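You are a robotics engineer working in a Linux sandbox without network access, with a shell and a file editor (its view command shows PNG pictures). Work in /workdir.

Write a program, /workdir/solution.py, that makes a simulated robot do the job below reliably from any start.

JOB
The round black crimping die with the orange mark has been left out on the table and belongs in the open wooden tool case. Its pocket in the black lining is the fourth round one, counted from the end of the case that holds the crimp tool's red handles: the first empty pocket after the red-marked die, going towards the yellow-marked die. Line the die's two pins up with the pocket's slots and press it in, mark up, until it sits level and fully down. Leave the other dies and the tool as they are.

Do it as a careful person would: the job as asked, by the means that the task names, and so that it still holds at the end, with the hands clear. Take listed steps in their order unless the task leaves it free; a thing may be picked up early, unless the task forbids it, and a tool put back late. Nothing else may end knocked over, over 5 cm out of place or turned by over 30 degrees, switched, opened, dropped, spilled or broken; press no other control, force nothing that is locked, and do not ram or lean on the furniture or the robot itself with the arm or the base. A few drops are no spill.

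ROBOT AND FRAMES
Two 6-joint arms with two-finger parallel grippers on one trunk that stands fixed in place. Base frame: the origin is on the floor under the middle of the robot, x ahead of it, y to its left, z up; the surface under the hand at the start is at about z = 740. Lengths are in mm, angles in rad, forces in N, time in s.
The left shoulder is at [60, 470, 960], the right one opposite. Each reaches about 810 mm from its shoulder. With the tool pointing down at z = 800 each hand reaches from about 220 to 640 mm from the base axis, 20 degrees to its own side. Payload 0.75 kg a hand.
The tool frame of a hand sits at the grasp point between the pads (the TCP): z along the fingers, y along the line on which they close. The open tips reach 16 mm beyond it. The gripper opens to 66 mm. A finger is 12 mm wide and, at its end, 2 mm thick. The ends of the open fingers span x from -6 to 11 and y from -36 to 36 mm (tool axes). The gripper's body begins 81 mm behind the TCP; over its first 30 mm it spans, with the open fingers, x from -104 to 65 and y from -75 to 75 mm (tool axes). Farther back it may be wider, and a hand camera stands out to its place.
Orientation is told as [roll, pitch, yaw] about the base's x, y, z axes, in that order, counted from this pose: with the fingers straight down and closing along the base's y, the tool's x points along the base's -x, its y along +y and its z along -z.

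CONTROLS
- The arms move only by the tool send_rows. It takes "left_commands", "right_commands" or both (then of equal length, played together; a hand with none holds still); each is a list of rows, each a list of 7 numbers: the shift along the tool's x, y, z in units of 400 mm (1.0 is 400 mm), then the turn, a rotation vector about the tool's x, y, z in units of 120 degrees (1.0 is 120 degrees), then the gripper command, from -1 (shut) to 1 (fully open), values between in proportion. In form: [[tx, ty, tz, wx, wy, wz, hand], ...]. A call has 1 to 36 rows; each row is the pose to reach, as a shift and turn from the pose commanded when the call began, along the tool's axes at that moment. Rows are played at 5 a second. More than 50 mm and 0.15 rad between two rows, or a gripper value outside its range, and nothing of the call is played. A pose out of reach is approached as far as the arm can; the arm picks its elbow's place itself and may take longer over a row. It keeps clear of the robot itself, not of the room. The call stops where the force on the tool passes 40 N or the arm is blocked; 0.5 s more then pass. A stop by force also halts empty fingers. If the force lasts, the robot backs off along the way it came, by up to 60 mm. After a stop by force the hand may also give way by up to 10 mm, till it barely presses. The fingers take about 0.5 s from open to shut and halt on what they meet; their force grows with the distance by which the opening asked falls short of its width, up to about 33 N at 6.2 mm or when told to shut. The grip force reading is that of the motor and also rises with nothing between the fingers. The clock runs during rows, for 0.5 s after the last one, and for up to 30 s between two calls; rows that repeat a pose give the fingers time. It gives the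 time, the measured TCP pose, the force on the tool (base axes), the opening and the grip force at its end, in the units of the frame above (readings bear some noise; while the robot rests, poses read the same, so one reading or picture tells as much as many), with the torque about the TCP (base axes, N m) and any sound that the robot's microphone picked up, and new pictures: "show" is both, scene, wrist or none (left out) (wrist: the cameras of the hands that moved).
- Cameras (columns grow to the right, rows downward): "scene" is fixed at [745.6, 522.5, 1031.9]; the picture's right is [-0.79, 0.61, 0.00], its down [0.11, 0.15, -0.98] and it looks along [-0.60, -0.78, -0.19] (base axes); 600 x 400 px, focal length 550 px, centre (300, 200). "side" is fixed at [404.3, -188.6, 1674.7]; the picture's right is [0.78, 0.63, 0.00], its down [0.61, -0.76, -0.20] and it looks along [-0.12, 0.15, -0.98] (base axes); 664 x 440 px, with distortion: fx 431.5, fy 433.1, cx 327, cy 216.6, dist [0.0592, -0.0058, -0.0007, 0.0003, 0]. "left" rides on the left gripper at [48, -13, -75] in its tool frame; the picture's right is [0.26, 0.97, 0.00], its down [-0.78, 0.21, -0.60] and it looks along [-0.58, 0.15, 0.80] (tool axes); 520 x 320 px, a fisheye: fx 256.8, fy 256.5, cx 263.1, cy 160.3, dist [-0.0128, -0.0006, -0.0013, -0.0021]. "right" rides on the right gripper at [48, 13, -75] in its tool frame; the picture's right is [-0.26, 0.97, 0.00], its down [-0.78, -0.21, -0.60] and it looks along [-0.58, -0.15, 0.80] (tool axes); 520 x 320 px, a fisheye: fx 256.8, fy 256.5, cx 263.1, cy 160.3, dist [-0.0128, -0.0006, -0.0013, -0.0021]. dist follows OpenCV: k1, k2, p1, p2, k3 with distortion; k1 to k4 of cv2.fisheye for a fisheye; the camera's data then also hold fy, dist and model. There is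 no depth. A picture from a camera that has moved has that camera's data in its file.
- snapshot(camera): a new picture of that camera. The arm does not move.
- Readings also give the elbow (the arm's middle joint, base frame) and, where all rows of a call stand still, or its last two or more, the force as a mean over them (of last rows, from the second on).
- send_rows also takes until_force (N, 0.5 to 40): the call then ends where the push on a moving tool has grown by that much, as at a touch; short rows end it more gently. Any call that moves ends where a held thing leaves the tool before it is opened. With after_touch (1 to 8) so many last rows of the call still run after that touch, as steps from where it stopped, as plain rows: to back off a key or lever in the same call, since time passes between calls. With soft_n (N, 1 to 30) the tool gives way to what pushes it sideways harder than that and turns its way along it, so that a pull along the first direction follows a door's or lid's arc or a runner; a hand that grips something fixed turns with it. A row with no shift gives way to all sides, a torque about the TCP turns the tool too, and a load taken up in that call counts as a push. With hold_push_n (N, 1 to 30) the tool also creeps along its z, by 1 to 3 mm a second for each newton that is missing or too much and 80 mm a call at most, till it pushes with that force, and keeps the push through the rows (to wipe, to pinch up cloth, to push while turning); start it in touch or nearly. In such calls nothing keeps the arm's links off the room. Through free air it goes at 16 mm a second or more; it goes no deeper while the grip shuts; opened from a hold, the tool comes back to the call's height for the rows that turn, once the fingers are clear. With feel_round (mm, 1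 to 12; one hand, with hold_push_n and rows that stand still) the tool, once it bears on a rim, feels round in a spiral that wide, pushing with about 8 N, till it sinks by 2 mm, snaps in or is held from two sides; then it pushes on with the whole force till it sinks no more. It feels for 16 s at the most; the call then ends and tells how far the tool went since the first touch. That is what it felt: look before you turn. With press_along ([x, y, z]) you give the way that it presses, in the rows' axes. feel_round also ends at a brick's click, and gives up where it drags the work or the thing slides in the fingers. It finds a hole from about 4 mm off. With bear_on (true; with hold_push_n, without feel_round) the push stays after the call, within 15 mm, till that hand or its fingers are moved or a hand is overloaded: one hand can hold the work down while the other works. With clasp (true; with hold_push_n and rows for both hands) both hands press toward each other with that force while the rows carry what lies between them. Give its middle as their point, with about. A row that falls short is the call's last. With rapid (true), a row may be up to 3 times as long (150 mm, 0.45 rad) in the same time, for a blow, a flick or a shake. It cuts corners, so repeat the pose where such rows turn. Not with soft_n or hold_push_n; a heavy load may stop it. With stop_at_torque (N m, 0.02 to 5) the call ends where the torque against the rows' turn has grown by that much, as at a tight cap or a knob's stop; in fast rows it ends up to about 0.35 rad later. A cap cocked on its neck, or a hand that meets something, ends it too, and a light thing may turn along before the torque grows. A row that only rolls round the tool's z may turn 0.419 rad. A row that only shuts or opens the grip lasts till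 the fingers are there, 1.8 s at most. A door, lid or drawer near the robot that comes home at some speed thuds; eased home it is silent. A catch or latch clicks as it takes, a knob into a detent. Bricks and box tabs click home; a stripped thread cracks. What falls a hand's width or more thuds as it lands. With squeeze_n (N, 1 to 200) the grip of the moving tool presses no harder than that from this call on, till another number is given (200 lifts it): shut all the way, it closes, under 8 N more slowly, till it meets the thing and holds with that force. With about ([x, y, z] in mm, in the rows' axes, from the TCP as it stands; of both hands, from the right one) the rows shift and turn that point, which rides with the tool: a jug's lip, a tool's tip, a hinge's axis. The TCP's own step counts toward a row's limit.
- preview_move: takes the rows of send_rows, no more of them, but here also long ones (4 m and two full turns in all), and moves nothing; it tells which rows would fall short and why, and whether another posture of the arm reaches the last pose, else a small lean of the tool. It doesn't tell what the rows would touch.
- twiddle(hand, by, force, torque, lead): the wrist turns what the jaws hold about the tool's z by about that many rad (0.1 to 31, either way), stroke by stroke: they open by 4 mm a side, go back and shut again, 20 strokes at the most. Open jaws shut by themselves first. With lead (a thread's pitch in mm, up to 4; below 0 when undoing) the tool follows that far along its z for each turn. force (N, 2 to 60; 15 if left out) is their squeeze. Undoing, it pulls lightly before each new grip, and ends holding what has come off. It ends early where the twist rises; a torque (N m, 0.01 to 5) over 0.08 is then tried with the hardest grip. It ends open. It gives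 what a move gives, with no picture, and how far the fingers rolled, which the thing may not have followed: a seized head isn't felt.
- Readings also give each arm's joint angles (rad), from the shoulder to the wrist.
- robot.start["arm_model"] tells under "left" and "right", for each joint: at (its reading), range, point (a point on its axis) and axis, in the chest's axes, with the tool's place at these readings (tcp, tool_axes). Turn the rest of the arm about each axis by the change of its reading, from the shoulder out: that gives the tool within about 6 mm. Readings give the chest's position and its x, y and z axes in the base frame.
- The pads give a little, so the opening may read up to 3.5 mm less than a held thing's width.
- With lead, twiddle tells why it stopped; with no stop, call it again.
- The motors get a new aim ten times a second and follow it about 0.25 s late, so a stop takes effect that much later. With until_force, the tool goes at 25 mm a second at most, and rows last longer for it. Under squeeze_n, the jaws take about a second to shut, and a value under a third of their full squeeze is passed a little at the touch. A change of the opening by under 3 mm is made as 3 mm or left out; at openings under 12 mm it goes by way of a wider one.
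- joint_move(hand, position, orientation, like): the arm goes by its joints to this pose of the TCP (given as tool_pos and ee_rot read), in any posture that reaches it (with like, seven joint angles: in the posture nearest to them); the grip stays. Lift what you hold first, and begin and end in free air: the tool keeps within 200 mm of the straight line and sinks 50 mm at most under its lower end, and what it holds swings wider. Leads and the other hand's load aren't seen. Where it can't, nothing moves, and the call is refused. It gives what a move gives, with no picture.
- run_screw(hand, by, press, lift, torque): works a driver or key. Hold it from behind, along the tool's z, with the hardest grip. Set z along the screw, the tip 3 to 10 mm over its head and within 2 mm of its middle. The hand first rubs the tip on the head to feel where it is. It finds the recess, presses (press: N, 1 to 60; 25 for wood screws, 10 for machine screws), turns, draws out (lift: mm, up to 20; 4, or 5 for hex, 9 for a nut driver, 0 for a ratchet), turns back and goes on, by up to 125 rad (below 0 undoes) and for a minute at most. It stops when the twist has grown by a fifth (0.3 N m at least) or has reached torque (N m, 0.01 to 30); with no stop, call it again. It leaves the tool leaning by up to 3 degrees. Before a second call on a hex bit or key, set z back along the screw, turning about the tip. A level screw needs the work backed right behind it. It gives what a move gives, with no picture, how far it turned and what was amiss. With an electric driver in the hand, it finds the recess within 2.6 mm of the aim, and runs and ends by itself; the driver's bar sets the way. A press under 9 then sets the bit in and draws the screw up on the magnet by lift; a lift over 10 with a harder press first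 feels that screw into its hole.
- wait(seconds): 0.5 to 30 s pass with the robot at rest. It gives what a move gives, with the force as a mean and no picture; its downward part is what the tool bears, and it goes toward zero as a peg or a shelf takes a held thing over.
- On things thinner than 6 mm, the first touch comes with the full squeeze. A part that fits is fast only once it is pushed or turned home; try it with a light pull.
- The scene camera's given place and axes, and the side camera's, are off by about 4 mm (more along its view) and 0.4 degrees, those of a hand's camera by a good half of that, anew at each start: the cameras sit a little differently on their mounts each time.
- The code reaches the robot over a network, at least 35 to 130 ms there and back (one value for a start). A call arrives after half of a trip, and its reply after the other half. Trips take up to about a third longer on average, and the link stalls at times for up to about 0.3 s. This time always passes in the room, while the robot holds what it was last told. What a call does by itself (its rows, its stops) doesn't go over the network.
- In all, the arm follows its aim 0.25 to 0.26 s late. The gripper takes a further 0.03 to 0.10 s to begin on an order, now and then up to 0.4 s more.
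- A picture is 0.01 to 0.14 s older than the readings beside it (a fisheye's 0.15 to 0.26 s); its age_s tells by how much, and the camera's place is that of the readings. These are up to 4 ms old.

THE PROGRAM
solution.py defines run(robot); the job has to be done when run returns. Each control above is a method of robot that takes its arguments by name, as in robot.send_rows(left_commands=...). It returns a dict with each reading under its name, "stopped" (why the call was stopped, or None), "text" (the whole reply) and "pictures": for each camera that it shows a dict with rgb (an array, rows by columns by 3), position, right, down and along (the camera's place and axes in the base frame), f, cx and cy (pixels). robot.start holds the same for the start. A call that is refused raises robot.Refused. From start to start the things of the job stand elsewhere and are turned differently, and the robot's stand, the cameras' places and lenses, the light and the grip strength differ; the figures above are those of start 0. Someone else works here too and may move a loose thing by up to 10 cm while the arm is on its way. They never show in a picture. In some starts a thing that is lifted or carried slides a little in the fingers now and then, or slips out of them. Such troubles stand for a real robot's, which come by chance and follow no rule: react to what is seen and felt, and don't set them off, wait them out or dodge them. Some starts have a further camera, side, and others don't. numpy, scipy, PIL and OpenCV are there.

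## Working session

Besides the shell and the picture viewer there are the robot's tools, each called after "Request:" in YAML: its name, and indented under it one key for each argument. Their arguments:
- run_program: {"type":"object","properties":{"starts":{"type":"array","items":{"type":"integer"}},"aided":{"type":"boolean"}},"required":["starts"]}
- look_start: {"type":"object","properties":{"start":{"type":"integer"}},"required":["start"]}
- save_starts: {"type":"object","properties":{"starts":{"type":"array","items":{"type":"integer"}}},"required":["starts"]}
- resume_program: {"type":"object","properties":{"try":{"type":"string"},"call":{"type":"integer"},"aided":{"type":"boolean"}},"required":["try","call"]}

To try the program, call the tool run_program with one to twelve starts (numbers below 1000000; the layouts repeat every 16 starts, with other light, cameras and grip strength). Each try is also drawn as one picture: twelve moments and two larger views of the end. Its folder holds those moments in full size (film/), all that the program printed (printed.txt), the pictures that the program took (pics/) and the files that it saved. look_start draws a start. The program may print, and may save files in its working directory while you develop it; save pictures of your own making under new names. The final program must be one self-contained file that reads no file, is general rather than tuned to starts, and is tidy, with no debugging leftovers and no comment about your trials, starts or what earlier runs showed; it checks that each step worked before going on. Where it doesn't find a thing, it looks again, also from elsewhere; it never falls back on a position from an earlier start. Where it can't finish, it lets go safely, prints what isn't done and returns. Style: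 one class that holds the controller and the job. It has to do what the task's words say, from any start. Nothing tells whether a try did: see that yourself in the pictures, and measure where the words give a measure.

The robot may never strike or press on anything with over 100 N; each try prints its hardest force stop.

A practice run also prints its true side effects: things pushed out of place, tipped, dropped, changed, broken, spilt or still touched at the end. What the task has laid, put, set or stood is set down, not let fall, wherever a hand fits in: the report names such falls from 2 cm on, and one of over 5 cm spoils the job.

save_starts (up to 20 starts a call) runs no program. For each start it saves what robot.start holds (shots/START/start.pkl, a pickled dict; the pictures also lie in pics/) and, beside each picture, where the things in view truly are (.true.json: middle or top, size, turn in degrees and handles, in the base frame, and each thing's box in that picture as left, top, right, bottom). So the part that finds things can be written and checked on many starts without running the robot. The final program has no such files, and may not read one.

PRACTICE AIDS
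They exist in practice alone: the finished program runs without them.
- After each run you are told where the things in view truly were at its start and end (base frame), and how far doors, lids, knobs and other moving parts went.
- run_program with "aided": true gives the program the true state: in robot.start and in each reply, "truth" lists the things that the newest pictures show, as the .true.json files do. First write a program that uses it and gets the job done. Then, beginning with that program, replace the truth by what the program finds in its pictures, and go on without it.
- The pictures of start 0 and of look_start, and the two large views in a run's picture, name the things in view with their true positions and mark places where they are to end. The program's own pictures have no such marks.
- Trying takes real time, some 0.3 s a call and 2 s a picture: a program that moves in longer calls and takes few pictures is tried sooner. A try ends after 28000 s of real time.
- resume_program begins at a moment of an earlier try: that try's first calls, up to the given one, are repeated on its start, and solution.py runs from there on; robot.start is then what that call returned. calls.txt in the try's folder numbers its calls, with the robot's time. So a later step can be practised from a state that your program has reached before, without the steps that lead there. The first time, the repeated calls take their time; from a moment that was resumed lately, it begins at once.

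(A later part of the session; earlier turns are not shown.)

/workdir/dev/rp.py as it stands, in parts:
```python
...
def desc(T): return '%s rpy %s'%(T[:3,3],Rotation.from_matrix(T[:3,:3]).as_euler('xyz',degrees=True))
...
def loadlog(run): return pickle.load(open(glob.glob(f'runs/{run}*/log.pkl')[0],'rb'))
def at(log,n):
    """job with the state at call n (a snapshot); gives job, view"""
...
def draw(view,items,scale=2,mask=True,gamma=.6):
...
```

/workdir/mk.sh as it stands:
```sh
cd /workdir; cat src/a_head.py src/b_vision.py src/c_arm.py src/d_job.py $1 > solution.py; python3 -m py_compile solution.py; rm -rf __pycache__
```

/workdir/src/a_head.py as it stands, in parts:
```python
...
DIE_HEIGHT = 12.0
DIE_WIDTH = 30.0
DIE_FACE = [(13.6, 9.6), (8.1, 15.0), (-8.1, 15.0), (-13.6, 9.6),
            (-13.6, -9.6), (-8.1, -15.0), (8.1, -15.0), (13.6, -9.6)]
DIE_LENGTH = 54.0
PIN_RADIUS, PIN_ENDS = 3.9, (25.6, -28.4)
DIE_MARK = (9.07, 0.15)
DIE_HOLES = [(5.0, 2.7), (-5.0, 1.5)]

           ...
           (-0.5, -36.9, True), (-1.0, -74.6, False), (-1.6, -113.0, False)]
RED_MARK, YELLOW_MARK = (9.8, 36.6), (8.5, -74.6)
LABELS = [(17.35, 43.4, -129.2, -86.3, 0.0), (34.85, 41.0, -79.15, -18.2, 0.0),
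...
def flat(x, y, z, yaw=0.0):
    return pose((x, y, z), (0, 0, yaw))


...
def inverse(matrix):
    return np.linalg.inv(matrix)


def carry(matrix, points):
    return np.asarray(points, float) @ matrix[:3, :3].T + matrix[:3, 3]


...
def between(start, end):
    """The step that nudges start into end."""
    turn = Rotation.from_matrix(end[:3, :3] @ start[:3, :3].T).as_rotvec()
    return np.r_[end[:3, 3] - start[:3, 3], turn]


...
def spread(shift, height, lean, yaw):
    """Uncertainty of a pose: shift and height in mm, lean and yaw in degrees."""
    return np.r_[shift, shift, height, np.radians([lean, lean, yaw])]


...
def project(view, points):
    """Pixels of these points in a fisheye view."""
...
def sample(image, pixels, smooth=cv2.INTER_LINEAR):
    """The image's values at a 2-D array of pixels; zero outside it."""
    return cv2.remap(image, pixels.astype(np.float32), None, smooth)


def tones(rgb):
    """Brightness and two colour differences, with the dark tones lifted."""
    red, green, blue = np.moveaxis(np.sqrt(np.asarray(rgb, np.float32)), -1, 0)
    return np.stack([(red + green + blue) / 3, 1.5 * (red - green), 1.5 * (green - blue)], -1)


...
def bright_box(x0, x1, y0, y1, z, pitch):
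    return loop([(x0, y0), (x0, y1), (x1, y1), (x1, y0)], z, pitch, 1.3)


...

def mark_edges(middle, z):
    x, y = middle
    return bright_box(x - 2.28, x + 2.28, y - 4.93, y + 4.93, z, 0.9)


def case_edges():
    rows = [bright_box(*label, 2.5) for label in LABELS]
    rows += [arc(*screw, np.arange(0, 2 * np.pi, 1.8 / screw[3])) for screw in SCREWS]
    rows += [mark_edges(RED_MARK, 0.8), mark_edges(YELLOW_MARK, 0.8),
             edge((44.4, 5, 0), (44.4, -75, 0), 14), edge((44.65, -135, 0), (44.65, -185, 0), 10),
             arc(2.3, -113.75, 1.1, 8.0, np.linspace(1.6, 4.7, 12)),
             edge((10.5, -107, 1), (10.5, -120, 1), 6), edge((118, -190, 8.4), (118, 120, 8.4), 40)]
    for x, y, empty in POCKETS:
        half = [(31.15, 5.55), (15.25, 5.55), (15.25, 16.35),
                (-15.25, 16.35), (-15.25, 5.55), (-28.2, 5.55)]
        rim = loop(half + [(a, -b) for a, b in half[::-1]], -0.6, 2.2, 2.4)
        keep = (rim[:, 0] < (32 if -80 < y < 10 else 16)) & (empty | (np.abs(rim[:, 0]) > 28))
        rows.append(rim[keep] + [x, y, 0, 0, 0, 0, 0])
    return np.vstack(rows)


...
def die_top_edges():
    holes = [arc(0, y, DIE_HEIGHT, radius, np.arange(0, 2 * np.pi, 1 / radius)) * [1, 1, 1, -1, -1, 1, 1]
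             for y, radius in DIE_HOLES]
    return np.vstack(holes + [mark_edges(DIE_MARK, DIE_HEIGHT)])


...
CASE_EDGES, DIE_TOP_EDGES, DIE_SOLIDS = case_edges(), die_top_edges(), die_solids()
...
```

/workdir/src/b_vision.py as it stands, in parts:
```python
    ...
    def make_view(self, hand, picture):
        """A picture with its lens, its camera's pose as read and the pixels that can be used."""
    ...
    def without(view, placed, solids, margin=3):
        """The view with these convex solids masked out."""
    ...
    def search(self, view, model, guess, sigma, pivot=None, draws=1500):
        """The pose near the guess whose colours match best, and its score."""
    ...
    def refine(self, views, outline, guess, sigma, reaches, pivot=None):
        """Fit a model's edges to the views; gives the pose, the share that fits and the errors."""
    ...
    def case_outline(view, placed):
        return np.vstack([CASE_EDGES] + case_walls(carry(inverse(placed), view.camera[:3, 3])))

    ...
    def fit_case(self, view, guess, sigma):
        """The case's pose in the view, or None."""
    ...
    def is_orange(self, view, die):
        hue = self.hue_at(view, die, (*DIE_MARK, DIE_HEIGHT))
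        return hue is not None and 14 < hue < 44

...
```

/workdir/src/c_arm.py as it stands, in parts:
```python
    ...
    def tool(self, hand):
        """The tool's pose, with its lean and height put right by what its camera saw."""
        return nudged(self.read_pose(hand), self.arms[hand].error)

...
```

```bash
cd /workdir && cat dev/wrap.py dev/rp.py dev/tr.py dev/plan.py dev/views.py dev/diefit2.py; cat runs/008_start1/printed.txt | cut -c1-220 | head -150
```

```text
import pickle, traceback, time
np.set_printoptions(suppress=True, linewidth=200, precision=1)
def desc(T): return '%s rpy %s' % (T[:3, 3], Rotation.from_matrix(T[:3, :3]).as_euler('xyz', degrees=True))
class Spy:
    def __init__(s, robot):
        s.r = robot; s.start = robot.start; s.Refused = robot.Refused; s.log = [('start', robot.start, None)]; s.job = None; s.lastT = None; s.n = 0
    def __getattr__(s, name):
        def call(**kw):
            rep = getattr(s.r, name)(**kw); s.n += 1
            j = s.job
            s.log.append((name, dict(rep), dict(kw=kw, more=dict(held=dict(j.held), last_seen=j.last_seen), case=dict(j.case), mount=dict(j.mount), error={h: a.error.copy() for h, a in j.arms.items()}, aim={h: a.aim.copy() for h, a in j.arms.items()}, sag={h: a.sag.copy() for h, a in j.arms.items()})))
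            if rep.get('stopped'): print('   STOP', s.n, rep['stopped'], '|', rep['text'][:0])
            for l in rep['text'].split('\n'):
                if 'sound' in l or 'hear' in l: print('   SOUND', s.n, l)
            for t in rep.get('truth') or []:
                if t['name'] == 'orange marked die':
                    k = (t['centre'], t['yaw'], t['tilt'], t['foot_top_z'])
                    if k != s.lastT: print('   TRUE', s.n, *k)
                    s.lastT = k
            return rep
        return call
def run(robot):
    spy = Spy(robot)
    DieJob.say = lambda self, *a: print(spy.n, *a)
    try:
        job = DieJob(spy); spy.job = job
        job.do()
    except Exception:
        traceback.print_exc(limit=-3, file=__import__('sys').stdout)
    finally:
        pickle.dump(spy.log, open('log.pkl', 'wb'))
import sys,pickle,time,json,glob,os; sys.path.insert(0,'dev')
import numpy as np,cv2
from mont import mont
np.set_printoptions(suppress=True,linewidth=200,precision=2)
G={}; exec(compile(''.join(open(f'src/{p}.py').read() for p in ['a_head','b_vision','c_arm','d_job']),'sol','exec'),G)
globals().update({k:v for k,v in G.items() if not k.startswith('__')})
def desc(T): return '%s rpy %s'%(T[:3,3],Rotation.from_matrix(T[:3,:3]).as_euler('xyz',degrees=True))
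G['desc']=desc
DieJob.say=lambda self,*a: print(*a)
def loadlog(run): return pickle.load(open(glob.glob(f'runs/{run}*/log.pkl')[0],'rb'))
def at(log,n):
    """job with the state at call n (a snapshot); gives job, view"""
    j=DieJob(SimpleNamespace(start=log[0][1]))
    for k in range(n+1):
        if 'left_tool_pos' in log[k][1]: j.reading=log[k][1]
    st=log[n][2]
    if st:
        j.case=st['case']; j.mount=st['mount']
        for h in j.arms:
            j.arms[h].error=st['error'][h]; j.arms[h].aim=st['aim'][h]; j.arms[h].sag=st['sag'][h]
        for k,v in st.get('more',{}).items(): setattr(j,k,v)
    j.calibrated={'left','right'}
    pics=log[n][1].get('pictures') or {}
    v=[j.make_view(h,pics[h]) for h in ('left','right') if h in pics]
    return j,(v[0] if v else None)
def true(log,n,name='orange marked die'):
    for k in range(n,-1,-1):
        for t in log[k][1].get('truth') or []:
            if t['name']==name: return t
def draw(view,items,scale=2,mask=True,gamma=.6):
    im=(255*(view.rgb/255)**gamma).astype(np.uint8)[...,::-1].copy()
    if mask: im[view.free==0,0]=160
    im=cv2.resize(im,None,fx=scale,fy=scale,interpolation=cv2.INTER_CUBIC)
    for T,E,col in items:
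        for u in (project(view,carry(T,np.asarray(E,float)[:,:3]))+.5)*scale-.5:
            if abs(u).max()<5000: cv2.circle(im,tuple(int(round(x)) for x in u),1,col,-1)
    return im
exec(open('dev/rp.py').read())
np.set_printoptions(precision=1)
log=loadlog(sys.argv[1]); lo=int(sys.argv[2]); hi=int(sys.argv[3]) if len(sys.argv)>3 else 999
for n,(name,rep,st) in enumerate(log):
    if n<lo or n>hi or name!='send_rows': continue
    j,_=at(log,n); h='left' if 'left_commands' in st['kw'] else 'right'
    a=j.arms[h]; nx=log[n+1][2] if n+1<len(log) else st
    aim=nx['aim'][h]
    q=j.angles(h); qc=j.solve(a,aim,q)
    print(n,h[0],len(st['kw'][h+'_commands']),'t',rep['time'],np.array(rep[h+'_tool_pos']),'F',np.array(rep[h+'_ft_force']),'spare %.1f'%j.stretch(h,j.tool(h)),'aimspare %.1f'%(a.span-np.linalg.norm(carry(aim,a.wrist)-a.shoulder)),'q',np.degrees(q),'lead',None if qc is None else (1000*(qc-q)).round().astype(int),'op',rep[h+'_opening'], 'STOP' if rep['stopped'] else '')
exec(open('dev/rp.py').read())
np.set_printoptions(precision=0)
for i in range(16):
    st=pickle.load(open(f'shots/{i}/start.pkl','rb'))
    T={}
    for f in glob.glob(f'shots/{i}/pics/*.true.json'):
        for t in json.load(open(f))['things']: T[t['name']]=t
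    c=np.array(T['red marked die']['centre'])-[1,36,-5]; d=T['orange marked die']
    j=DieJob(SimpleNamespace(start=st)); j.case={h:flat(*c) for h in j.arms}
    t=time.time(); print(i,c,end=' ')
    try:
        g,spot=j.plan_relay(flat(*d['centre'][:2],740,np.radians(d['yaw']-90))); print('    L',np.degrees(j.left_grip(spot)[1] or 0).round(), round(time.time()-t,1))
    except Trouble as e: print(e)
DieJob.say=lambda *a:None
r=np.random.default_rng(1); res={'ok':0,'table':[], 'none':[]}
for k in range(300):
    c=np.array([r.choice([390,440,490]),r.choice([77,127,177]),762.])
    j.case={'left':flat(*(c+[*r.normal(size=2)*5,0]),r.normal()*.04),'right':flat(*(c+[*r.normal(size=2)*8,0]),r.normal()*.06)}
    p=np.array([r.uniform(30,190),r.uniform(-430,-310)])
    if k%2:
        a=r.uniform(0,7); p=p+r.uniform(30,100)*np.array([np.cos(a),np.sin(a)])
        if p[0]<-30 or p[1]>-260 or (p[0]>200 and p[1]<-450): continue
    yaw=r.uniform(-3.14,3.14)
    try:
        g,spot=j.plan_relay(flat(*(c[:2]+p),740,yaw))
        if spot[2,3]<0: res['table'].append((k%2,c[:2],p,np.degrees(yaw)//1))
        else: res['ok']+=1
    except Trouble: res['none'].append((k%2,c[:2],p,np.degrees(yaw)//1))
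print(res['ok']); 
for k in ('table','none'):
    for x in res[k]: print(k,*x)
exec(open('dev/rp.py').read())
V=[]
for i in range(16):
    st=pickle.load(open(f'shots/{i}/start.pkl','rb'))
    T={}
    for f in glob.glob(f'shots/{i}/pics/*.true.json'):
        for t in json.load(open(f))['things']: T[t['name']]=t
    c=T['red marked die']['centre']
    for h in ('left','right'):
        j=DieJob(SimpleNamespace(start=st))
        v=j.make_view(h,st['pictures'][h])
        fit=j.fit_case(v,flat(c[0]-1,c[1]-36,762),spread(12,10,3,3))
        if fit is None or fit.count<200 or fit.share<.8: continue
        v.camera=inverse(fit.pose)@v.camera; V.append(v); print(i,h,fit.count,fit.share,v.camera[:3,3])
log=loadlog('005')
for n,g in ((2,flat(388,174,762)),(5,flat(388,174,762)),(28,flat(394,187.5,765,-.078))):
    j,v=at(log,n)
    if n==28:
        held=inverse(pose([1,0.1,21.4])@pose(turn=Rotation.from_euler('xyz',[179.9,13.1,179.6],degrees=True).as_rotvec()))
        v=j.without(v,v.tool@held,DIE_SOLIDS)
        cv2.imwrite('ov.png',draw(v,[]))
    fit=j.fit_case(v,g,spread(6,6,3,3)); print(n,fit.count,fit.share)
    v.camera=inverse(fit.pose)@v.camera; V.append(v)
pickle.dump(V,open('dev/views.pkl','wb'))
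exec(open('dev/rp.py').read())
from scipy.optimize import least_squares
DieJob.say=lambda *a:None
V=[]
for run,ns,g in (('005',(14,16,18),flat(514,-203,740,-.68)),('006',(14,16,18),flat(514,-203,740,-.68)),('008',(16,),flat(516,-206,740,-.67)),('008',(27,29,31),flat(466,-117,740,-.75))):
    log=loadlog(run)
    for n in ns:
        j,v=at(log,n); fit=j.fit_die_on_table(v,g,spread(5,5,2,4)); print(run,n,fit.share,desc(fit.pose)); V.append((j,v,fit.pose))
def model(p):
    G['PIN_RADIUS']=p[0]; G['PIN_ENDS']=(p[1],p[1]-54); a,b,c=p[2:5]
    G['DIE_FACE']=[(a,b),(c,15),(-c,15),(-a,b),(-a,-b),(-c,-15),(c,-15),(a,-b)]
    G['DIE_SOLIDS']=G['die_solids']()
    x,y,z,hx,hy=p[5:10]
    hs=[arc(p[10],yy,p[15],r,np.arange(n)*2*np.pi/n)*[1,1,1,-1,-1,1,1] for yy,r,n in ((p[11],p[12],16),(p[13],p[14],9))]
    box=np.vstack([edge((x-hx,y-hy+1.3,z),(x-hx,y+hy-1.3,z),8),edge((x+hx,y+hy-1.3,z),(x+hx,y-hy+1.3,z),8),edge((x-.9,y+hy,z),(x+.9,y+hy,z),3),edge((x+.9,y-hy,z),(x-.9,y-hy,z),3)])
    G['DIE_TOP_EDGES']=np.vstack(hs+[box])
p=np.array([3.9,25.6,13.6,9.6,8.1,9.07,.15,12,2.28,4.93,0,5,2.7,-5,1.5,12])
S=np.zeros((len(V),7))
for it in range(4):
    model(p); M=[]
    for (j,v,T),s in zip(V,S):
        P=nudged(T,s[:6]); E=j.die_silhouette(v,P); pts,found,ac,w=j.measure_edges(v,P,E,2 if it<2 else 1.5)
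        # express each point by barycentric weights on solids/top so it follows the parameters
        C=np.vstack(G['DIE_SOLIDS']+[G['DIE_TOP_EDGES'][:,:3]]); W=np.zeros((len(pts),len(C)))
        for k,q in enumerate(pts):
            d=np.linalg.norm(C-q,axis=1)
            if d.min()<1e-6: W[k,d.argmin()]=1; continue
            n0=sum(len(x) for x in G['DIE_SOLIDS']); D=np.linalg.norm(C[:n0,None]-C[None,:n0],axis=2); gap=d[:n0,None]+d[None,:n0]-D
            a,b=np.unravel_index(gap.argmin(),gap.shape); W[k,a]=d[b]/(d[a]+d[b]); W[k,b]=1-W[k,a]
        M.append((W,found,ac,w))
    def res(x):
        model(x[:len(p)]); C=np.vstack(G['DIE_SOLIDS']+[G['DIE_TOP_EDGES'][:,:3]]); out=[]
        for (j,v,T),s,(W,found,ac,w) in zip(V,x[len(p):].reshape(-1,7),M):
            out+= [(((project(v,carry(nudged(T,s[:6]),W@C))-found)*ac).sum(1)-.25-s[6])*np.sqrt(w), s[3:5]/.05*.3,[s[6]/.25*.3]]
        return np.concatenate(out)
    r=least_squares(res,np.r_[p,S.ravel()],loss='soft_l1',f_scale=.3,max_nfev=15); p=r.x[:len(p)]; S=r.x[len(p):].reshape(-1,7)
    print(p,np.median(abs(r.fun)),(abs(r.fun)<.8).mean())
print(np.sqrt(np.diag(np.linalg.pinv(r.jac.T@r.jac)))[:len(p)]*.3); print(S*[1,1,1,57,57,57,1])
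   TRUE 1 [513.0, -208.0, 746.0] 55.0 0 [740.0, 752.0]
4 mount [ 46.2 -13.1 -75.7] {'left'}
6 case left [387.7 174.6 762. ] rpy [ 0.   0.  -0.4] share 0.97 n 461 score 0.86 err [ 2.2 -1.6] -1.6 tip [ -5.9 -39.5  67.1]
10 mount [ 48.4  10.7 -73.9] {'right', 'left'}
12 case right [394.3 187.7 762. ] rpy [ 0.   0.  -4.6] share 0.98 n 348 score 0.79 err [-2.7  0.9] -3.9 tip [  24.4 -119.2   62.4]
14 found [ 517.3 -216.9  733.3] rpy [ -0.7   1.4 -39.2] 0.9143142 0.8839285714285714
14 plan [90.  21.  50.8 40. ] [  29. -110.    0.] rpy [  0.   0. -50.]
16 die [ 516.2 -206.3  740. ] rpy [  0.    0.  -38.2] share 0.81 n 128 score 0.91 err [-1.   0.3] 1.4 tip [  6.  -17.8  71.1]
   TRUE 17 [467.0, -124.0, 746.0] 50.0 0 [740.0, 752.0]
Starting the step again: the die is not where it was.
25 found [ 480.6 -121.2  735. ] rpy [  0.9   0.4 -43.5] 0.912652 0.9256198347107438
25 plan [90.  21.  46.5 50. ] [  29. -110.    0.] rpy [  0.   0. -40.]
27 die [ 468.7 -116.9  740. ] rpy [  0.    0.  -43.2] share 0.87 n 146 score 0.90 err [-2.  -0.3] 0.6 tip [12.1 -4.2 66.7]
29 die [ 465.8 -117.2  740. ] rpy [  0.    0.  -42.4] share 0.67 n 137 score 0.90 err [-1.4  0.6] -1.6 tip [ 2.2  2.2 19.6]
31 die [ 465.6 -117.1  740. ] rpy [  0.    0.  -43.1] share 0.63 n 136 score 0.86 err [-0.7  0.2] -2.0 tip [1.3 0.7 3.3]
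   TRUE 32 [470.0, -125.0, 746.0] 50.0 0 [740.0, 752.0]
32 opening 53.1
33 die [ 467.7 -118.7  740. ] rpy [  0.    0.  -42.8] share 0.75 n 135 score 0.85 err [-0.7  1.1] -2.0 tip [-1.3  0.8  3.3]
33 held [-1.  -2.7 18.8] rpy [179.1  21.2 -89.7]
   TRUE 34 [468.0, -126.0, 760.0] 51.0 0 [754.0, 766.0]
   TRUE 35 [406.0, -98.0, 765.0] 48.0 1 [758.0, 772.0]
   TRUE 36 [404.0, -98.0, 789.0] 48.0 1 [782.0, 795.0]
   TRUE 37 [420.0, 65.0, 785.0] 48.0 2 [778.0, 792.0]
   TRUE 38 [420.0, 66.0, 785.0] 48.0 2 [778.0, 792.0]
38 case right [392.2 193.7 762. ] rpy [ 0.   0.  -3.8] share 0.45 n 84 score 0.65 err [-0.5  1.3] -6.7 tip [  29.9 -114.9   17.1]
38   top share 0.92 n 47 score 0.87 [  29.6 -117.1   15.1] rpy [  2.2  -0.9 -41.5] [0.55, 0.39, 0.44] [0.7 0.8 0.5]
38 die in case [  30.3 -116.4   13.9] rpy [ -0.2  -0.1 -41.1]
   TRUE 39 [419.0, 72.0, 782.0] 49.0 2 [775.0, 789.0]
   TRUE 40 [418.0, 72.0, 779.0] 50.0 2 [772.0, 786.0]
41 case right [391.5 193.6 762. ] rpy [ 0.   0.  -4.8] share 0.59 n 109 score 0.64 err [-1.6  2.8] -5.1 tip [  30.1 -108.5   12.3]
41   top share 0.92 n 47 score 0.87 [  29.7 -110.7   10.3] rpy [  0.3  -0.2 -39.2] [0.52, 0.41, 0.46] [0.7 0.8 0.5]
41 die in case [  30.5 -109.9    9.1] rpy [ -1.9   0.3 -38.8]
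   TRUE 42 [418.0, 72.0, 769.0] 48.0 3 [761.0, 776.0]
43 case right [391.9 194.2 762. ] rpy [ 0.   0.  -3.8] share 0.43 n 73 score 0.65 err [-1.   6.3] -1.7 tip [  25.7 -109.5    6. ]
43   top share 0.90 n 46 score 0.87 [  25.1 -111.7    4. ] rpy [  0.1   2.3 -41.5] [0.52, 0.4, 0.47] [0.7 0.8 0.5]
43 die in case [  25.9 -110.9    2.8] rpy [ -1.9   2.9 -41.3]
   TRUE 44 [423.0, 74.0, 769.0] 49.0 5 [760.0, 778.0]
45 case right [390.9 198.  762. ] rpy [ 0.   0.  -4.4] share 0.50 n 88 score 0.63 err [-1.2  7.9] -2.5 tip [  33.  -109.1    5.1]
45   top share 0.92 n 47 score 0.87 [  32.4 -111.4    3.3] rpy [  0.2   0.9 -39.6] [0.52, 0.4, 0.44] [0.7 0.8 0.6]
45 die in case [  33.4 -110.4    1.8] rpy [ -0.3   1.1 -39.2]
   TRUE 46 [423.0, 75.0, 768.0] 49.0 0 [762.0, 774.0]
53 case left [388.7 175.9 762. ] rpy [ 0.  0. -1.] share 0.91 n 440 score 0.81 err [ 2.4 -1.7] -2.1 tip [  26.7 -109.9   57.2]
53   top share 1.00 n 51 score 0.87 [  33.6 -103.3    2.3] rpy [  1.2   0.4 -41.4] [0.99, 0.5, 1.52] [2.3 2.5 0.9]
55 case left [389.  176.4 762. ] rpy [ 0.  0. -1.] share 0.91 n 378 score 0.79 err [ 2.3 -1.7] -2.6 tip [  27.3 -125.6   38.3]
57 case left [387.8 176.1 762. ] rpy [ 0.   0.  -0.7] share 0.90 n 387 score 0.80 err [ 2.3 -1.5] -2.2 tip [ 31.1 -65.9  37.9]
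57   top share 0.99 n 77 score 0.86 [  35.1 -103.1   -0.5] rpy [  2.1  -1.6 -40.8] [0.33, 0.4, 0.24] [1.9 1.5 0.7]
57 DIE [  35.1 -103.1   -0.5] rpy [  2.1  -1.6 -40.8]
61 case left [388.3 176.9 762. ] rpy [ 0.  0. -1.] share 0.94 n 234 score 0.78 err [ 2.2 -1.7] -2.0 tip [  35.9 -103.7   69.7]
61   top share 0.96 n 49 score 0.88 [  35.1 -103.1   -0.5] rpy [  2.1  -1.6 -41.6] [0.09, 0.09, 0.05] [0.  0.  0.8]
64 case left [388.3 176.6 762. ] rpy [ 0.   0.  -0.8] share 0.91 n 225 score 0.76 err [ 2.3 -1.7] -2.1 tip [  35.  -102.2   20.6]
64   top share 0.92 n 47 score 0.89 [  35.  -103.1   -0.5] rpy [  2.1  -1.6 -41.1] [0.07, 0.08, 0.05] [0.  0.  0.6]
66 case left [388.2 176.5 762. ] rpy [ 0.   0.  -0.8] share 0.91 n 214 score 0.74 err [ 2.3 -1.8] -1.9 tip [  34.5 -102.2    5.6]
66   top share 0.82 n 42 score 0.89 [  35.  -103.2   -0.5] rpy [  2.1  -1.6 -40.5] [0.07, 0.07, 0.05] [0.  0.  0.6]
   TRUE 67 [424.0, 75.0, 768.0] 49.0 0 [762.0, 774.0]
67 opening 28.7
68 case left [388.3 176.4 762. ] rpy [ 0.   0.  -0.8] share 0.90 n 191 score 0.73 err [ 2.3 -1.7] -2.0 tip [  34.6 -102.5    5.2]
68   top share 0.76 n 39 score 0.87 [  35.4 -103.3   -0.5] rpy [  2.1  -1.6 -40.1] [0.07, 0.07, 0.05] [0.  0.  0.6]
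68 held [ 1.6  0.3 21.4] rpy [-179.9   -0.2  179. ]
   TRUE 69 [423.0, 75.0, 779.0] 49.0 0 [773.0, 785.0]
   TRUE 70 [424.0, 74.0, 783.0] 49.0 0 [777.0, 789.0]
   TRUE 71 [418.0, 169.0, 784.0] 48.0 3 [777.0, 791.0]
   TRUE 72 [389.0, 176.0, 784.0] 89.0 3 [777.0, 792.0]
73 case left [388.4 175.  762. ] rpy [ 0.   0.  -0.1] share 0.81 n 218 score 0.76 err [ 2.2 -1.2] -1.8 tip [ 0.1 -0.5 21.5]
73   top share 0.84 n 43 score 0.81 [ 0.3 -1.  16.7] rpy [-1.   0.9 -0.6] [0.62, 0.31, 0.86] [1.5 1.1 0.6]
73 die in case [ 0.9 -0.9 15.8] rpy [-0.4  0.5 -0.3]
   TRUE 74 [390.0, 177.0, 774.0] 89.0 3 [767.0, 781.0]
   TRUE 75 [389.0, 178.0, 771.0] 89.0 2 [764.0, 778.0]
   TRUE 76 [388.0, 179.0, 771.0] 89.0 2 [764.0, 778.0]
   TRUE 77 [388.0, 178.0, 771.0] 89.0 2 [764.0, 778.0]
77 case left [388.  174.9 762. ] rpy [0. 0. 0.] share 0.79 n 188 score 0.74 err [ 2.1 -1.2] -1.7 tip [-0.9  1.9  8.2]
77   top share 0.88 n 45 score 0.81 [-0.7  1.5  3.5] rpy [-0.6  0.2 -0.6] [0.64, 0.31, 0.86] [1.4 1.1 0.6]
77 die in case [-0.   1.6  2.4] rpy [ 0.2  0.1 -0.1]
   TRUE 79 [389.0, 178.0, 771.0] 90.0 2 [764.0, 778.0]
   TRUE 80 [388.0, 178.0, 771.0] 90.0 2 [764.0, 778.0]
81 case left [388.  175.1 762. ] rpy [0.  0.  0.1] share 0.77 n 185 score 0.74 err [ 2.  -1.3] -1.7 tip [-0.8  1.1  8. ]
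81   top share 0.84 n 43 score 0.80 [-0.4  0.7  3.1] rpy [-0.5  0.  -0.2] [0.64, 0.32, 0.86] [1.4 1.1 0.6]
81 die in case [0.1 0.8 2.3] rpy [ 0.1 -0.   0.3]
   TRUE 82 [388.0, 177.0, 771.0] 89.0 2 [763.0, 778.0]
85 case left [388.1 175.2 762. ] rpy [0. 0. 0.] share 0.77 n 183 score 0.74 err [ 2.1 -1.2] -1.6 tip [-1.2  0.4  7.9]
85   top share 0.86 n 44 score 0.81 [-0.6  0.1  2.8] rpy [-0.6 -0.3 -0.2] [0.65, 0.32, 0.87] [1.4 1.2 0.6]
85 die in case [-0.3  0.1  2.1] rpy [ 0.1 -0.   0.2]
   TRUE 86 [390.0, 174.0, 767.0] 89.0 3 [760.0, 774.0]
87 case left [388.5 175.2 762. ] rpy [ 0.  0. -0.] share 0.76 n 180 score 0.74 err [ 2.1 -1.2] -1.6 tip [ 1.1 -2.9  4.6]
87   top share 0.88 n 45 score 0.81 [ 1.5 -3.4 -0.3] rpy [-1.2 -0.5 -0. ] [0.64, 0.31, 0.85] [1.4 1.1 0.6]
87 die in case [ 2.  -3.3 -1.1] rpy [-0.9 -0.6  0.2]
   TRUE 88 [389.0, 179.0, 769.0] 89.0 2 [761.0, 776.0]
   TRUE 89 [388.0, 178.0, 769.0] 89.0 2 [762.0, 776.0]
   TRUE 90 [388.0, 178.0, 770.0] 89.0 2 [762.0, 777.0]
91 case left [388.2 175.  762. ] rpy [ 0.   0.  -0.1] share 0.76 n 181 score 0.74 err [ 2.  -1.2] -2.0 tip [-0.9  1.3  7.1]
91   top share 0.84 n 43 score 0.81 [-0.1  1.   1.6] rpy [-0.2 -0.1 -0.2] [0.66, 0.33, 0.91] [1.5 1.2 0.6]
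91 die in case [-0.   1.   1.3] rpy [0.1 0.3 0.2]
   TRUE 92 [389.0, 178.0, 770.0] 89.0 2 [763.0, 777.0]
   TRUE 93 [388.0, 177.0, 770.0] 89.0 2 [763.0, 777.0]
   TRUE 94 [387.0, 176.0, 771.0] 89.0 2 [763.0, 778.0]
95 case left [388.3 175.  762. ] rpy [0. 0. 0.] share 0.81 n 178 score 0.74 err [ 2.1 -1.2] -2.0 tip [-2.3 -0.5  7.9]
95   top share 0.84 n 43 score 0.80 [-1.9 -0.8  2.9] rpy [-0.2  0.2 -0.2] [0.64, 0.32, 0.87] [1.5 1.1 0.6]
95 die in case [-1.4 -0.8  2.1] rpy [-0.   0.3  0. ]
   TRUE 96 [388.0, 177.0, 771.0] 89.0 2 [763.0, 778.0]
   TRUE 97 [388.0, 178.0, 770.0] 89.0 2 [763.0, 778.0]
   TRUE 98 [388.0, 176.0, 771.0] 89.0 2 [764.0, 778.0]
99 case left [388.2 175.2 762. ] rpy [ 0.  0. -0.] share 0.79 n 184 score 0.74 err [ 2.  -1.2] -2.1 tip [-1.4 -0.3  7.8]
99   top share 0.86 n 44 score 0.81 [-1.  -0.6  2.9] rpy [-0.6 -0.4 -0.4] [0.65, 0.32, 0.86] [1.4 1.2 0.6]
99 die in case [-0.5 -0.6  2.1] rpy [-0.  -0.2  0. ]
   TRUE 100 [388.0, 177.0, 771.0] 89.0 3 [764.0, 778.0]
   TRUE 101 [388.0, 178.0, 771.0] 89.0 2 [764.0, 778.0]
102 case left [388.3 175.3 762. ] rpy [ 0.  0. -0.] share 0.79 n 189 score 0.74 err [ 2.1 -1.2] -2.0 tip [-1.1  0.8  8.6]
102   top share 0.86 n 44 score 0.81 [-0.6  0.5  3.6] rpy [-0.1 -0.3 -0.4] [0.62, 0.32, 0.84] [1.4 1.1 0.6]
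102 die in case [-0.2  0.5  2.8] rpy [0.2 0.  0.1]
   TRUE 103 [388.0, 177.0, 762.0] 89.0 2 [755.0, 769.0]
104 case left [388.3 175.  762. ] rpy [0. 0. 0.] share 0.82 n 174 score 0.72 err [ 2.  -1.2] -1.8 tip [-1.2  0.3 -0.7]
104   top share 0.86 n 44 score 0.81 [-0.8 -0.  -5.5] rpy [-0.5 -0.4 -0.9] [0.63, 0.31, 0.84] [1.4 1.1 0.6]
104 die in case [-0.2  0.  -6.5] rpy [-0.  -0.3 -0.3]
   TRUE 105 [388.0, 176.0, 757.0] 88.0 0 [751.0, 763.0]
111 case left [387.6 174.7 762. ] rpy [ 0.   0.  -0.3] share 0.90 n 329 score 0.84 err [ 2.1 -1.2] -1.9 tip [ 0.7  1.6 61.4]
111   top share 0.98 n 50 score 0.87 [-2.7 -1.5 -6.4] rpy [-1.4  3.  -2.9] [0.87, 0.6, 1.76] [3.  2.3 0.9]
113 case left [387.5 174.6 762. ] rpy [ 0.   0.  -0.3] share 0.92 n 305 score 0.80 err [ 2.2 -1.4] -1.9 tip [ -7.2 -23.1  39.9]
115 case left [387.9 174.8 762. ] rpy [ 0.  0. -0.] share 0.86 n 252 score 0.80 err [ 2.1 -1. ] -2.0 tip [-7.5 33.4 40. ]
115   top share 1.00 n 101 score 0.87 [ -0.   -1.1 -11.7] rpy [-1.  -2.8 -2.8] [0.28, 0.39, 0.27] [2.  1.2 0.7]
115 DIE [ -0.   -1.1 -11.7] rpy [-1.  -2.8 -2.8]
121 case left [388.2 175.2 762. ] rpy [0.  0.  0.1] share 0.85 n 280 score 0.77 err [ 2.1 -1.2] -1.5 tip [ 2.2 -2.6 15. ]
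125 case left [387.8 175.4 762. ] rpy [0. 0. 0.] share 0.85 n 231 score 0.75 err [ 1.9 -1.2] -1.1 tip [-0.  -0.7  4.4]
127 case left [388.3 175.4 762. ] rpy [ 0.  0. -0.] share 0.85 n 231 score 0.75 err [ 2.1 -1.2] -1.9 tip [-0.1 -1.4  3.6]
129 case left [388.3 175.1 762. ] rpy [ 0.  0. -0.] share 0.84 n 218 score 0.75 err [ 2.1 -1.3] -1.8 tip [-0.  -1.8  0.2]
   TRUE 130 [390.0, 175.0, 757.0] 90.0 0 [751.0, 763.0]
130 time: 164.2
left_tool_pos: [393.3, 172.5, 779.3]
left_ee_rot: [-0.044, 0.014, 0.002]
left_ft_force: [-6.2, 4.5, 24.6]
left_mean force: [-9.16, 7.65, 23.42]
left_moment: [0.47, 0.55, -0.1]
left_opening: 0.0
left_gripper_force: 26.1
left_joint angles: [0.71, 0.592, 0.0, 1.695, 0.058, 0.838, 0.674]
left_elbow: [224.1, 329.0, 1176.0]
right_tool_pos: [328.3, -330.1, 1025.3]
right_ee_rot: [0.028, -0.142, 0.003]
right_ft_force: [3.6, 2.8, -0.2]
right_mean force: [4.33, 2.08, -0.7]
right_moment: [0.03, -0.07, 0.07]
right_opening: 63.2
right_gripper_force: 0.0
right_joint angles: [0.51, -0.267, 0.0, 1.979, -0.045, 1.293, 0.515]
right_elbow: [41.0, -480.9, 1264.9]
left joints allow a turn about the tool's z of: [3.665, -2.269]
chest position: [-0.6, -0.0, 959.8]
chest axes: [[1.0, 0.0, 0.0005], [0.0, 1.0, 0.0], [-0.0005, 0.0, 1.0]]
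131 case left [388.8 175.2 762. ] rpy [0. 0. 0.] share 0.86 n 233 score 0.75 err [ 2.  -1.2] -1.5 tip [ 2.2 -2.8  0.1]
   TRUE 132 [387.0, 178.0, 757.0] 90.0 0 [751.0, 763.0]
138 case left [387.4 175.  762. ] rpy [ 0.   0.  -0.4] share 0.89 n 354 score 0.84 err [ 2.3 -1.2] -1.7 tip [ 4.  -1.  60.3]
138   top share 1.00 n 51 score 0.87 [-3.7  0.1 -5.3] rpy [-2.8  3.7 -1. ] [0.84, 0.62, 1.78] [2.9 2.3 0.8]
```

View /workdir/start0/pics/000_side.png

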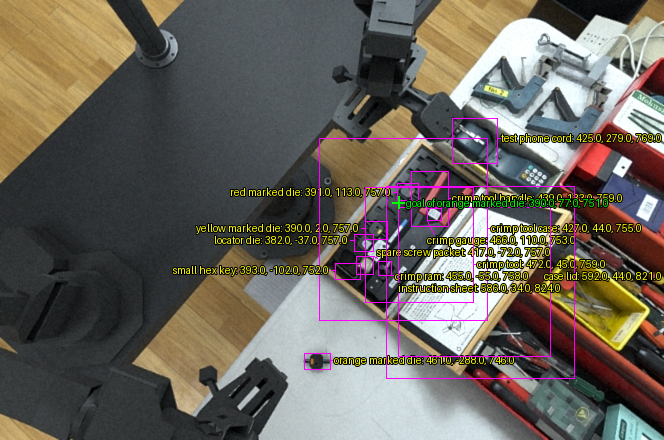

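```bash
cd /workdir && python3 - <<'E'
import re
s=open('src/a_head.py').read()
s=s.replace("""DIE_FACE = [(13.6, 9.6), (8.1, 15.0), (-8.1, 15.0), (-13.6, 9.6),
            (-13.6, -9.6), (-8.1, -15.0), (8.1, -15.0), (13.6, -9.6)]""","""DIE_FACE = [(13.6, 9.5), (8.0, 15.0), (-8.0, 15.0), (-13.6, 9.5),
            (-13.6, -9.5), (-8.0, -15.0), (8.0, -15.0), (13.6, -9.5)]""")
s=s.replace("PIN_RADIUS, PIN_ENDS = 3.9, (25.6, -28.4)","PIN_RADIUS, PIN_ENDS = 3.8, (25.4, -28.6)")
s=s.replace("DIE_MARK = (9.07, 0.15)","DIE_MARK = (9.2, 0.0, DIE_HEIGHT + 0.35)")
s=s.replace("DIE_HOLES = [(5.0, 2.7), (-5.0, 1.5)]","DIE_HOLES = [(5.1, 3.2), (-5.1, 1.9)]")
s=s.replace("RED_MARK, YELLOW_MARK = (9.8, 36.6), (8.5, -74.6)","RED_MARK, YELLOW_MARK = (9.8, 36.6, 0.8), (8.5, -74.6, 0.8)")
s=s.replace("""def mark_edges(middle, z):
    x, y = middle
    return bright_box(x - 2.28, x + 2.28, y - 4.93, y + 4.93, z, 0.9)""","""def mark_edges(x, y, z):
    return bright_box(x - 2.27, x + 2.27, y - 4.95, y + 4.95, z, 0.9)""")
s=s.replace("mark_edges(RED_MARK, 0.8), mark_edges(YELLOW_MARK, 0.8)","mark_edges(*RED_MARK), mark_edges(*YELLOW_MARK)")
s=s.replace("mark_edges(DIE_MARK, DIE_HEIGHT)","mark_edges(*DIE_MARK)")
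open('src/a_head.py','w').write(s)
s=open('src/b_vision.py').read()
s=s.replace("(*DIE_MARK, DIE_HEIGHT)","DIE_MARK")
open('src/b_vision.py','w').write(s)
E
cat dev/mont.py; cat > dev/v1.py <<'E'
exec(open('dev/rp.py').read())
log=loadlog('008'); ims=[]
for n in (38,43,73,104):
    j,v=at(log,n); h=v.hand
    m=j.without(v,v.tool@j.held[h],DIE_SOLIDS)
    c=log[n+1][2]['case'][h]
    j2,_=at(log,n); j2.arms[h].error=log[n+1][2]['error'][h]; v2=j2.make_view(h,log[n][1]['pictures'][h])
    ims.append(draw(v2,[(c,j.case_outline(v2,c),(0,255,0))],mask=False))
cv2.imwrite('ov.png',np.vstack([np.hstack(ims[:2]),np.hstack(ims[2:])]))
E
python3 dev/v1.py
```

```text
import sys,cv2,numpy as np
def mont(ims,cols,scale=1,gamma=1):
    out=[]
    for im in ims:
        if gamma!=1: im=(255*(im/255.)**gamma).astype(np.uint8)
        if scale!=1: im=cv2.resize(im,None,fx=scale,fy=scale,interpolation=cv2.INTER_CUBIC if scale>1 else cv2.INTER_AREA)
        out.append(im)
    h=max(i.shape[0] for i in out);w=max(i.shape[1] for i in out)
    rows=-(-len(out)//cols)
    M=np.zeros((h*rows,w*cols,3),np.uint8)
    for k,im in enumerate(out): M[k//cols*h:k//cols*h+im.shape[0],k%cols*w:k%cols*w+im.shape[1]]=im
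    return M
if __name__=='__main__':
    o,cols,scale,gamma=sys.argv[1],int(sys.argv[2]),float(sys.argv[3]),float(sys.argv[4])
    cv2.imwrite(o,mont([cv2.imread(f) for f in sys.argv[5:]],cols,scale,gamma))
```

View /workdir/ov.png

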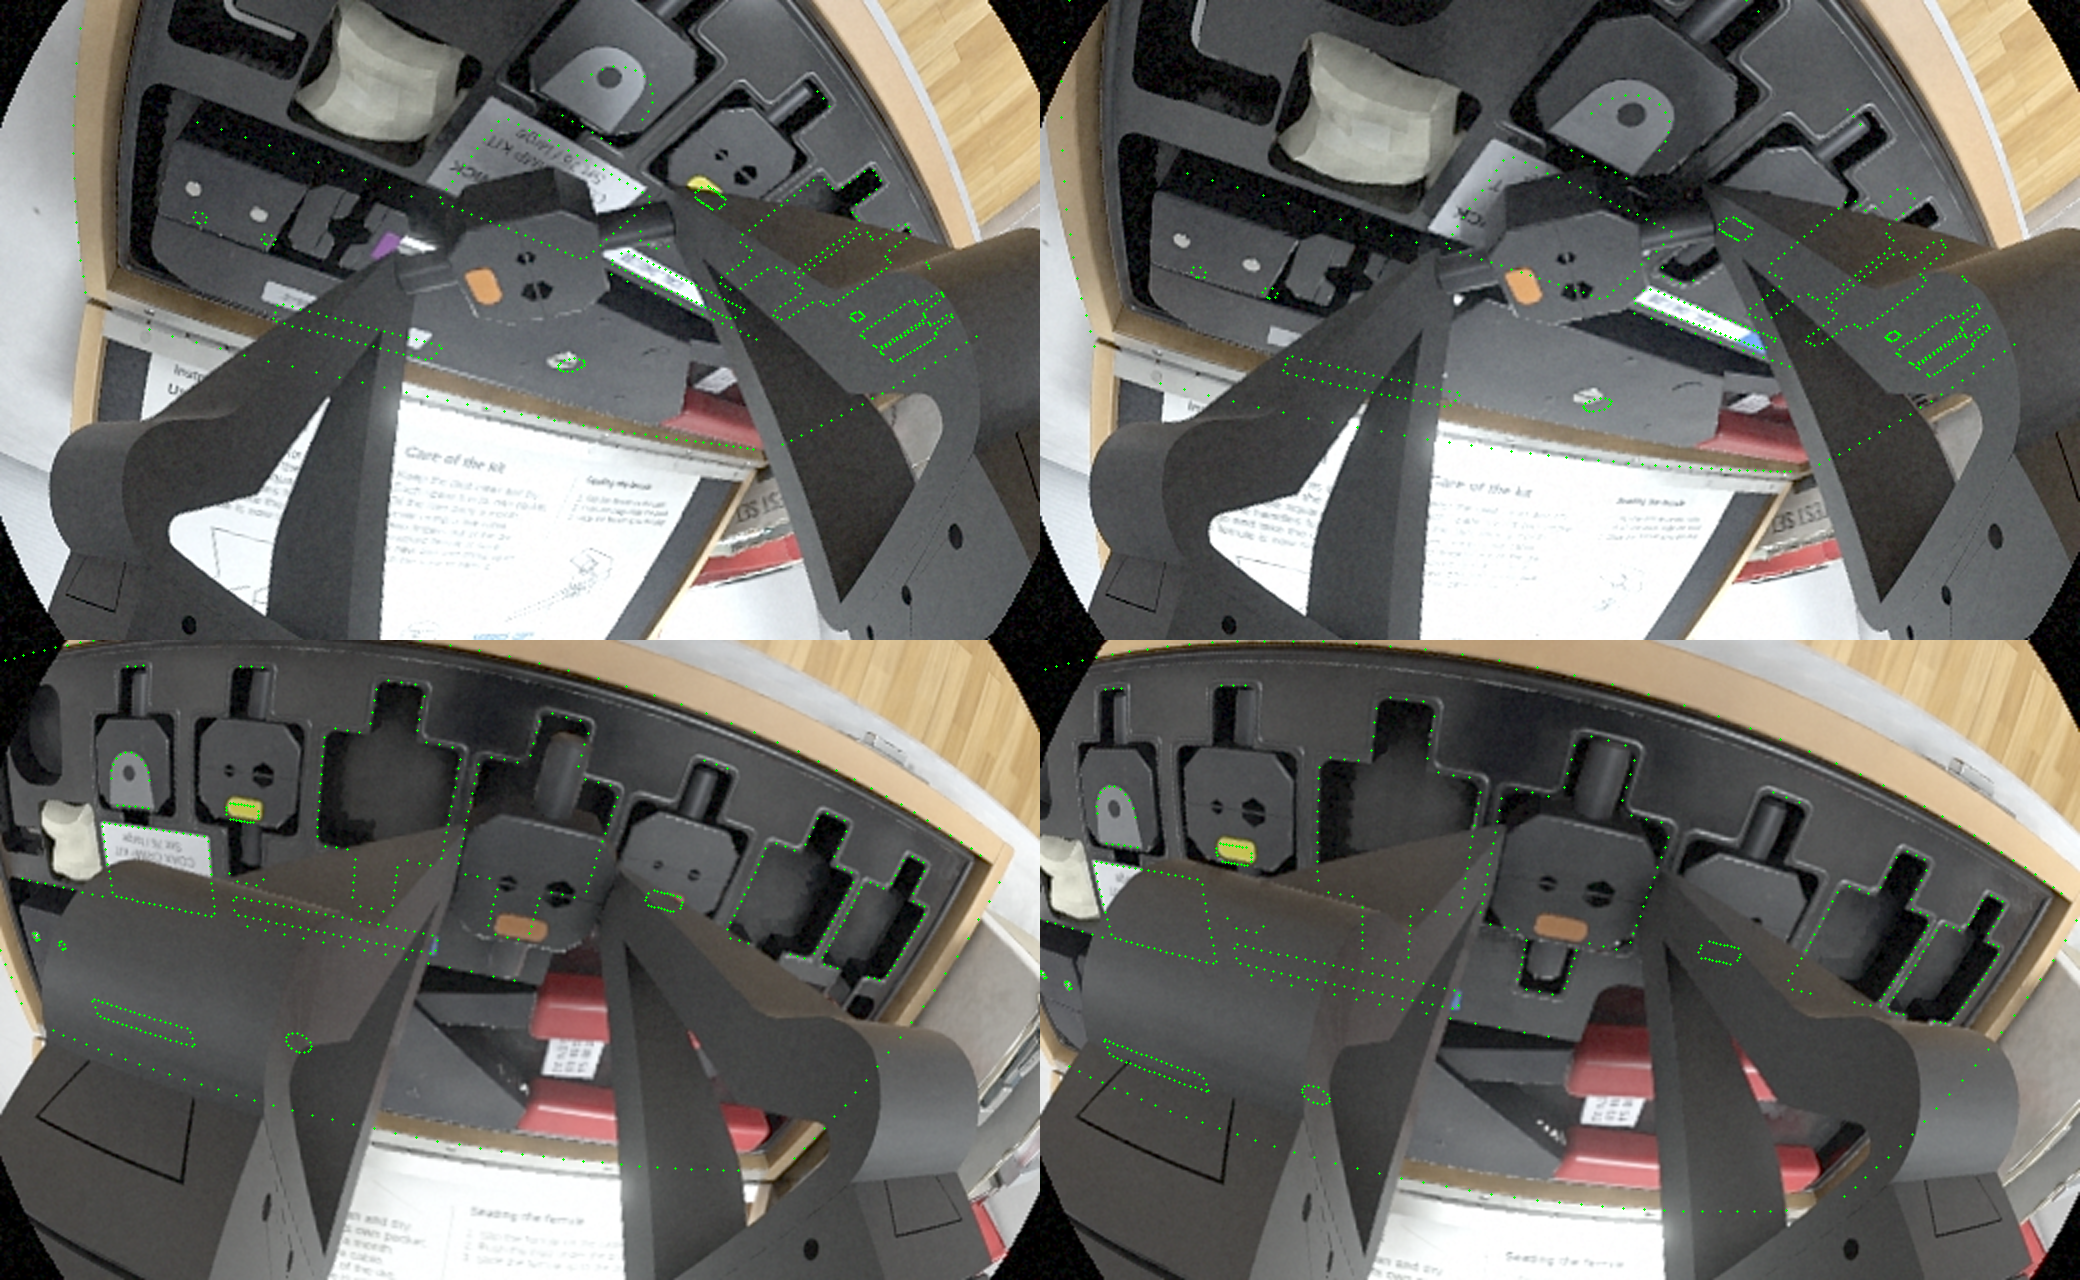

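```bash
cd /workdir && cat > dev/v2.py <<'E'
exec(open('dev/rp.py').read())
log=loadlog('008')
j0,v0=at(log,0)
v0=j0.make_view('left',log[1][1]['pictures']['left']) if False else None
for n in range(0,8):
    if log[n][0]=='snapshot': break
print(n); j,v=at(log,n)
fit=j.fit_case(v,flat(388,174,762),spread(10,10,3,4)); print(fit.share,desc(fit.pose))
def learn(view,placed,pitch=6):
    pts=np.array(list(product(np.arange(-44,126,pitch),np.arange(-210,146,pitch),[0.])),np.float32)
    pts[:,2]=np.where((pts[:,0]<-38)|(pts[:,1]<-203)|(pts[:,1]>138)|(pts[:,0]>112),7,np.where(pts[:,0]>50,3,0))
    px=project(view,carry(placed,pts))[None]
    ok=sample(view.free,px,cv2.INTER_NEAREST)[0]>0
    return pts[ok],tones(sample(cv2.GaussianBlur(view.rgb,(0,0),.8),px)[0][ok])
M=learn(v,fit.pose,5); print(len(M[0]))
for n in (38,41,43,45):
    j,v=at(log,n); h=v.hand
    m=j.without(v,v.tool@j.held[h],DIE_SOLIDS)
    g=j.case[h]
    pivot = np.r_[v.tool[:2, 3], g[2, 3]]
    pivot = carry(g, np.clip(carry(inverse(g), pivot), (0, -150, 0), (60, 80, 0)))
    f=j.refine([m],j.case_outline,g,spread(5,8,4,3),(6,4,3,2,1.5),pivot); print(n,'direct',f.share,f.count,desc(f.pose))
    ok=sample(m.free,project(m,carry(g,M[0]))[None],cv2.INTER_NEAREST)[0]>0
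    MM=(M[0][ok],M[1][ok]); print(ok.sum())
    for k in range(3):
        t=time.time()
        r,s=j.search(m,MM,g,spread(8,6,2,3),pivot)
        f=j.refine([m],j.case_outline,r,spread(5,8,4,3),(6,4,3,2,1.5),pivot); print(n,'learned',round(s,2),round(f.share,2),f.count,desc(f.pose),between(r,f.pose)*[1,1,1,57,57,57],round(time.time()-t,1))
E
python3 dev/v2.py
```

```text
2
0.9724770642201835 [378.63 165.39 762.44] rpy [-2.53  1.39 -1.35]
2061
38 direct 0.6285714285714286 132 [393.61 189.88 765.99] rpy [ 2.35 -0.85 -4.46]
863
38 learned 0.77 0.98 195 [392.02 190.31 769.56] rpy [ 2.41  0.55 -4.41] [ 0.5  -0.77  0.78  0.39  0.96  0.17] 0.4
38 learned 0.77 0.98 195 [392.02 190.31 769.56] rpy [ 2.41  0.55 -4.41] [ 0.29 -1.06  1.32  0.64  1.2   0.41] 0.4
38 learned 0.77 0.98 195 [392.02 190.31 769.56] rpy [ 2.41  0.55 -4.41] [ 0.29 -1.12  1.07  0.32  1.32  0.24] 0.3
41 direct 0.5752688172043011 107 [392.2  194.09 761.88] rpy [ 1.09 -1.36 -4.77]
857
41 learned 0.74 0.98 191 [391.33 189.34 765.  ] rpy [ 2.64  0.8  -4.42] [-0.68 -1.59  2.08  0.7   1.32  0.57] 0.3
41 learned 0.74 0.98 191 [391.33 189.34 765.01] rpy [ 2.64  0.8  -4.42] [-1.19 -1.77  2.23  0.72  1.32  0.82] 0.3
41 learned 0.74 0.98 191 [391.32 189.34 765.01] rpy [ 2.64  0.8  -4.41] [-0.99 -1.44  1.77  0.56  1.09  0.62] 0.4
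43 direct 0.9941520467836257 170 [390.23 189.21 765.92] rpy [ 1.73  2.27 -4.32]
833
43 learned 0.74 0.99 170 [390.22 189.2  765.93] rpy [ 1.73  2.27 -4.31] [ 1.25 -0.3   0.09  0.02  0.91 -0.62] 0.3
43 learned 0.74 0.99 170 [390.23 189.2  765.92] rpy [ 1.73  2.27 -4.31] [ 1.27 -0.24  0.11 -0.06  0.94 -0.68] 0.3
43 learned 0.74 0.99 170 [390.22 189.2  765.93] rpy [ 1.73  2.27 -4.31] [ 1.26 -0.14  0.62  0.04  1.17 -0.61] 0.3
45 direct 0.5423728813559322 96 [391.33 192.94 763.56] rpy [-0.54  0.5  -5.13]
842
45 learned 0.71 1.0 183 [388.09 190.38 772.76] rpy [ 2.45  5.93 -3.85] [-0.73 -1.03  3.36  0.36  2.1   0.01] 0.3
45 learned 0.71 1.0 184 [388.09 190.38 772.76] rpy [ 2.45  5.93 -3.85] [-0.69 -1.39  3.7   0.67  2.39  0.1 ] 0.3
45 learned 0.71 1.0 184 [388.09 190.38 772.76] rpy [ 2.45  5.93 -3.85] [-0.51 -1.41  3.82  0.61  2.38 -0.05] 0.3
```

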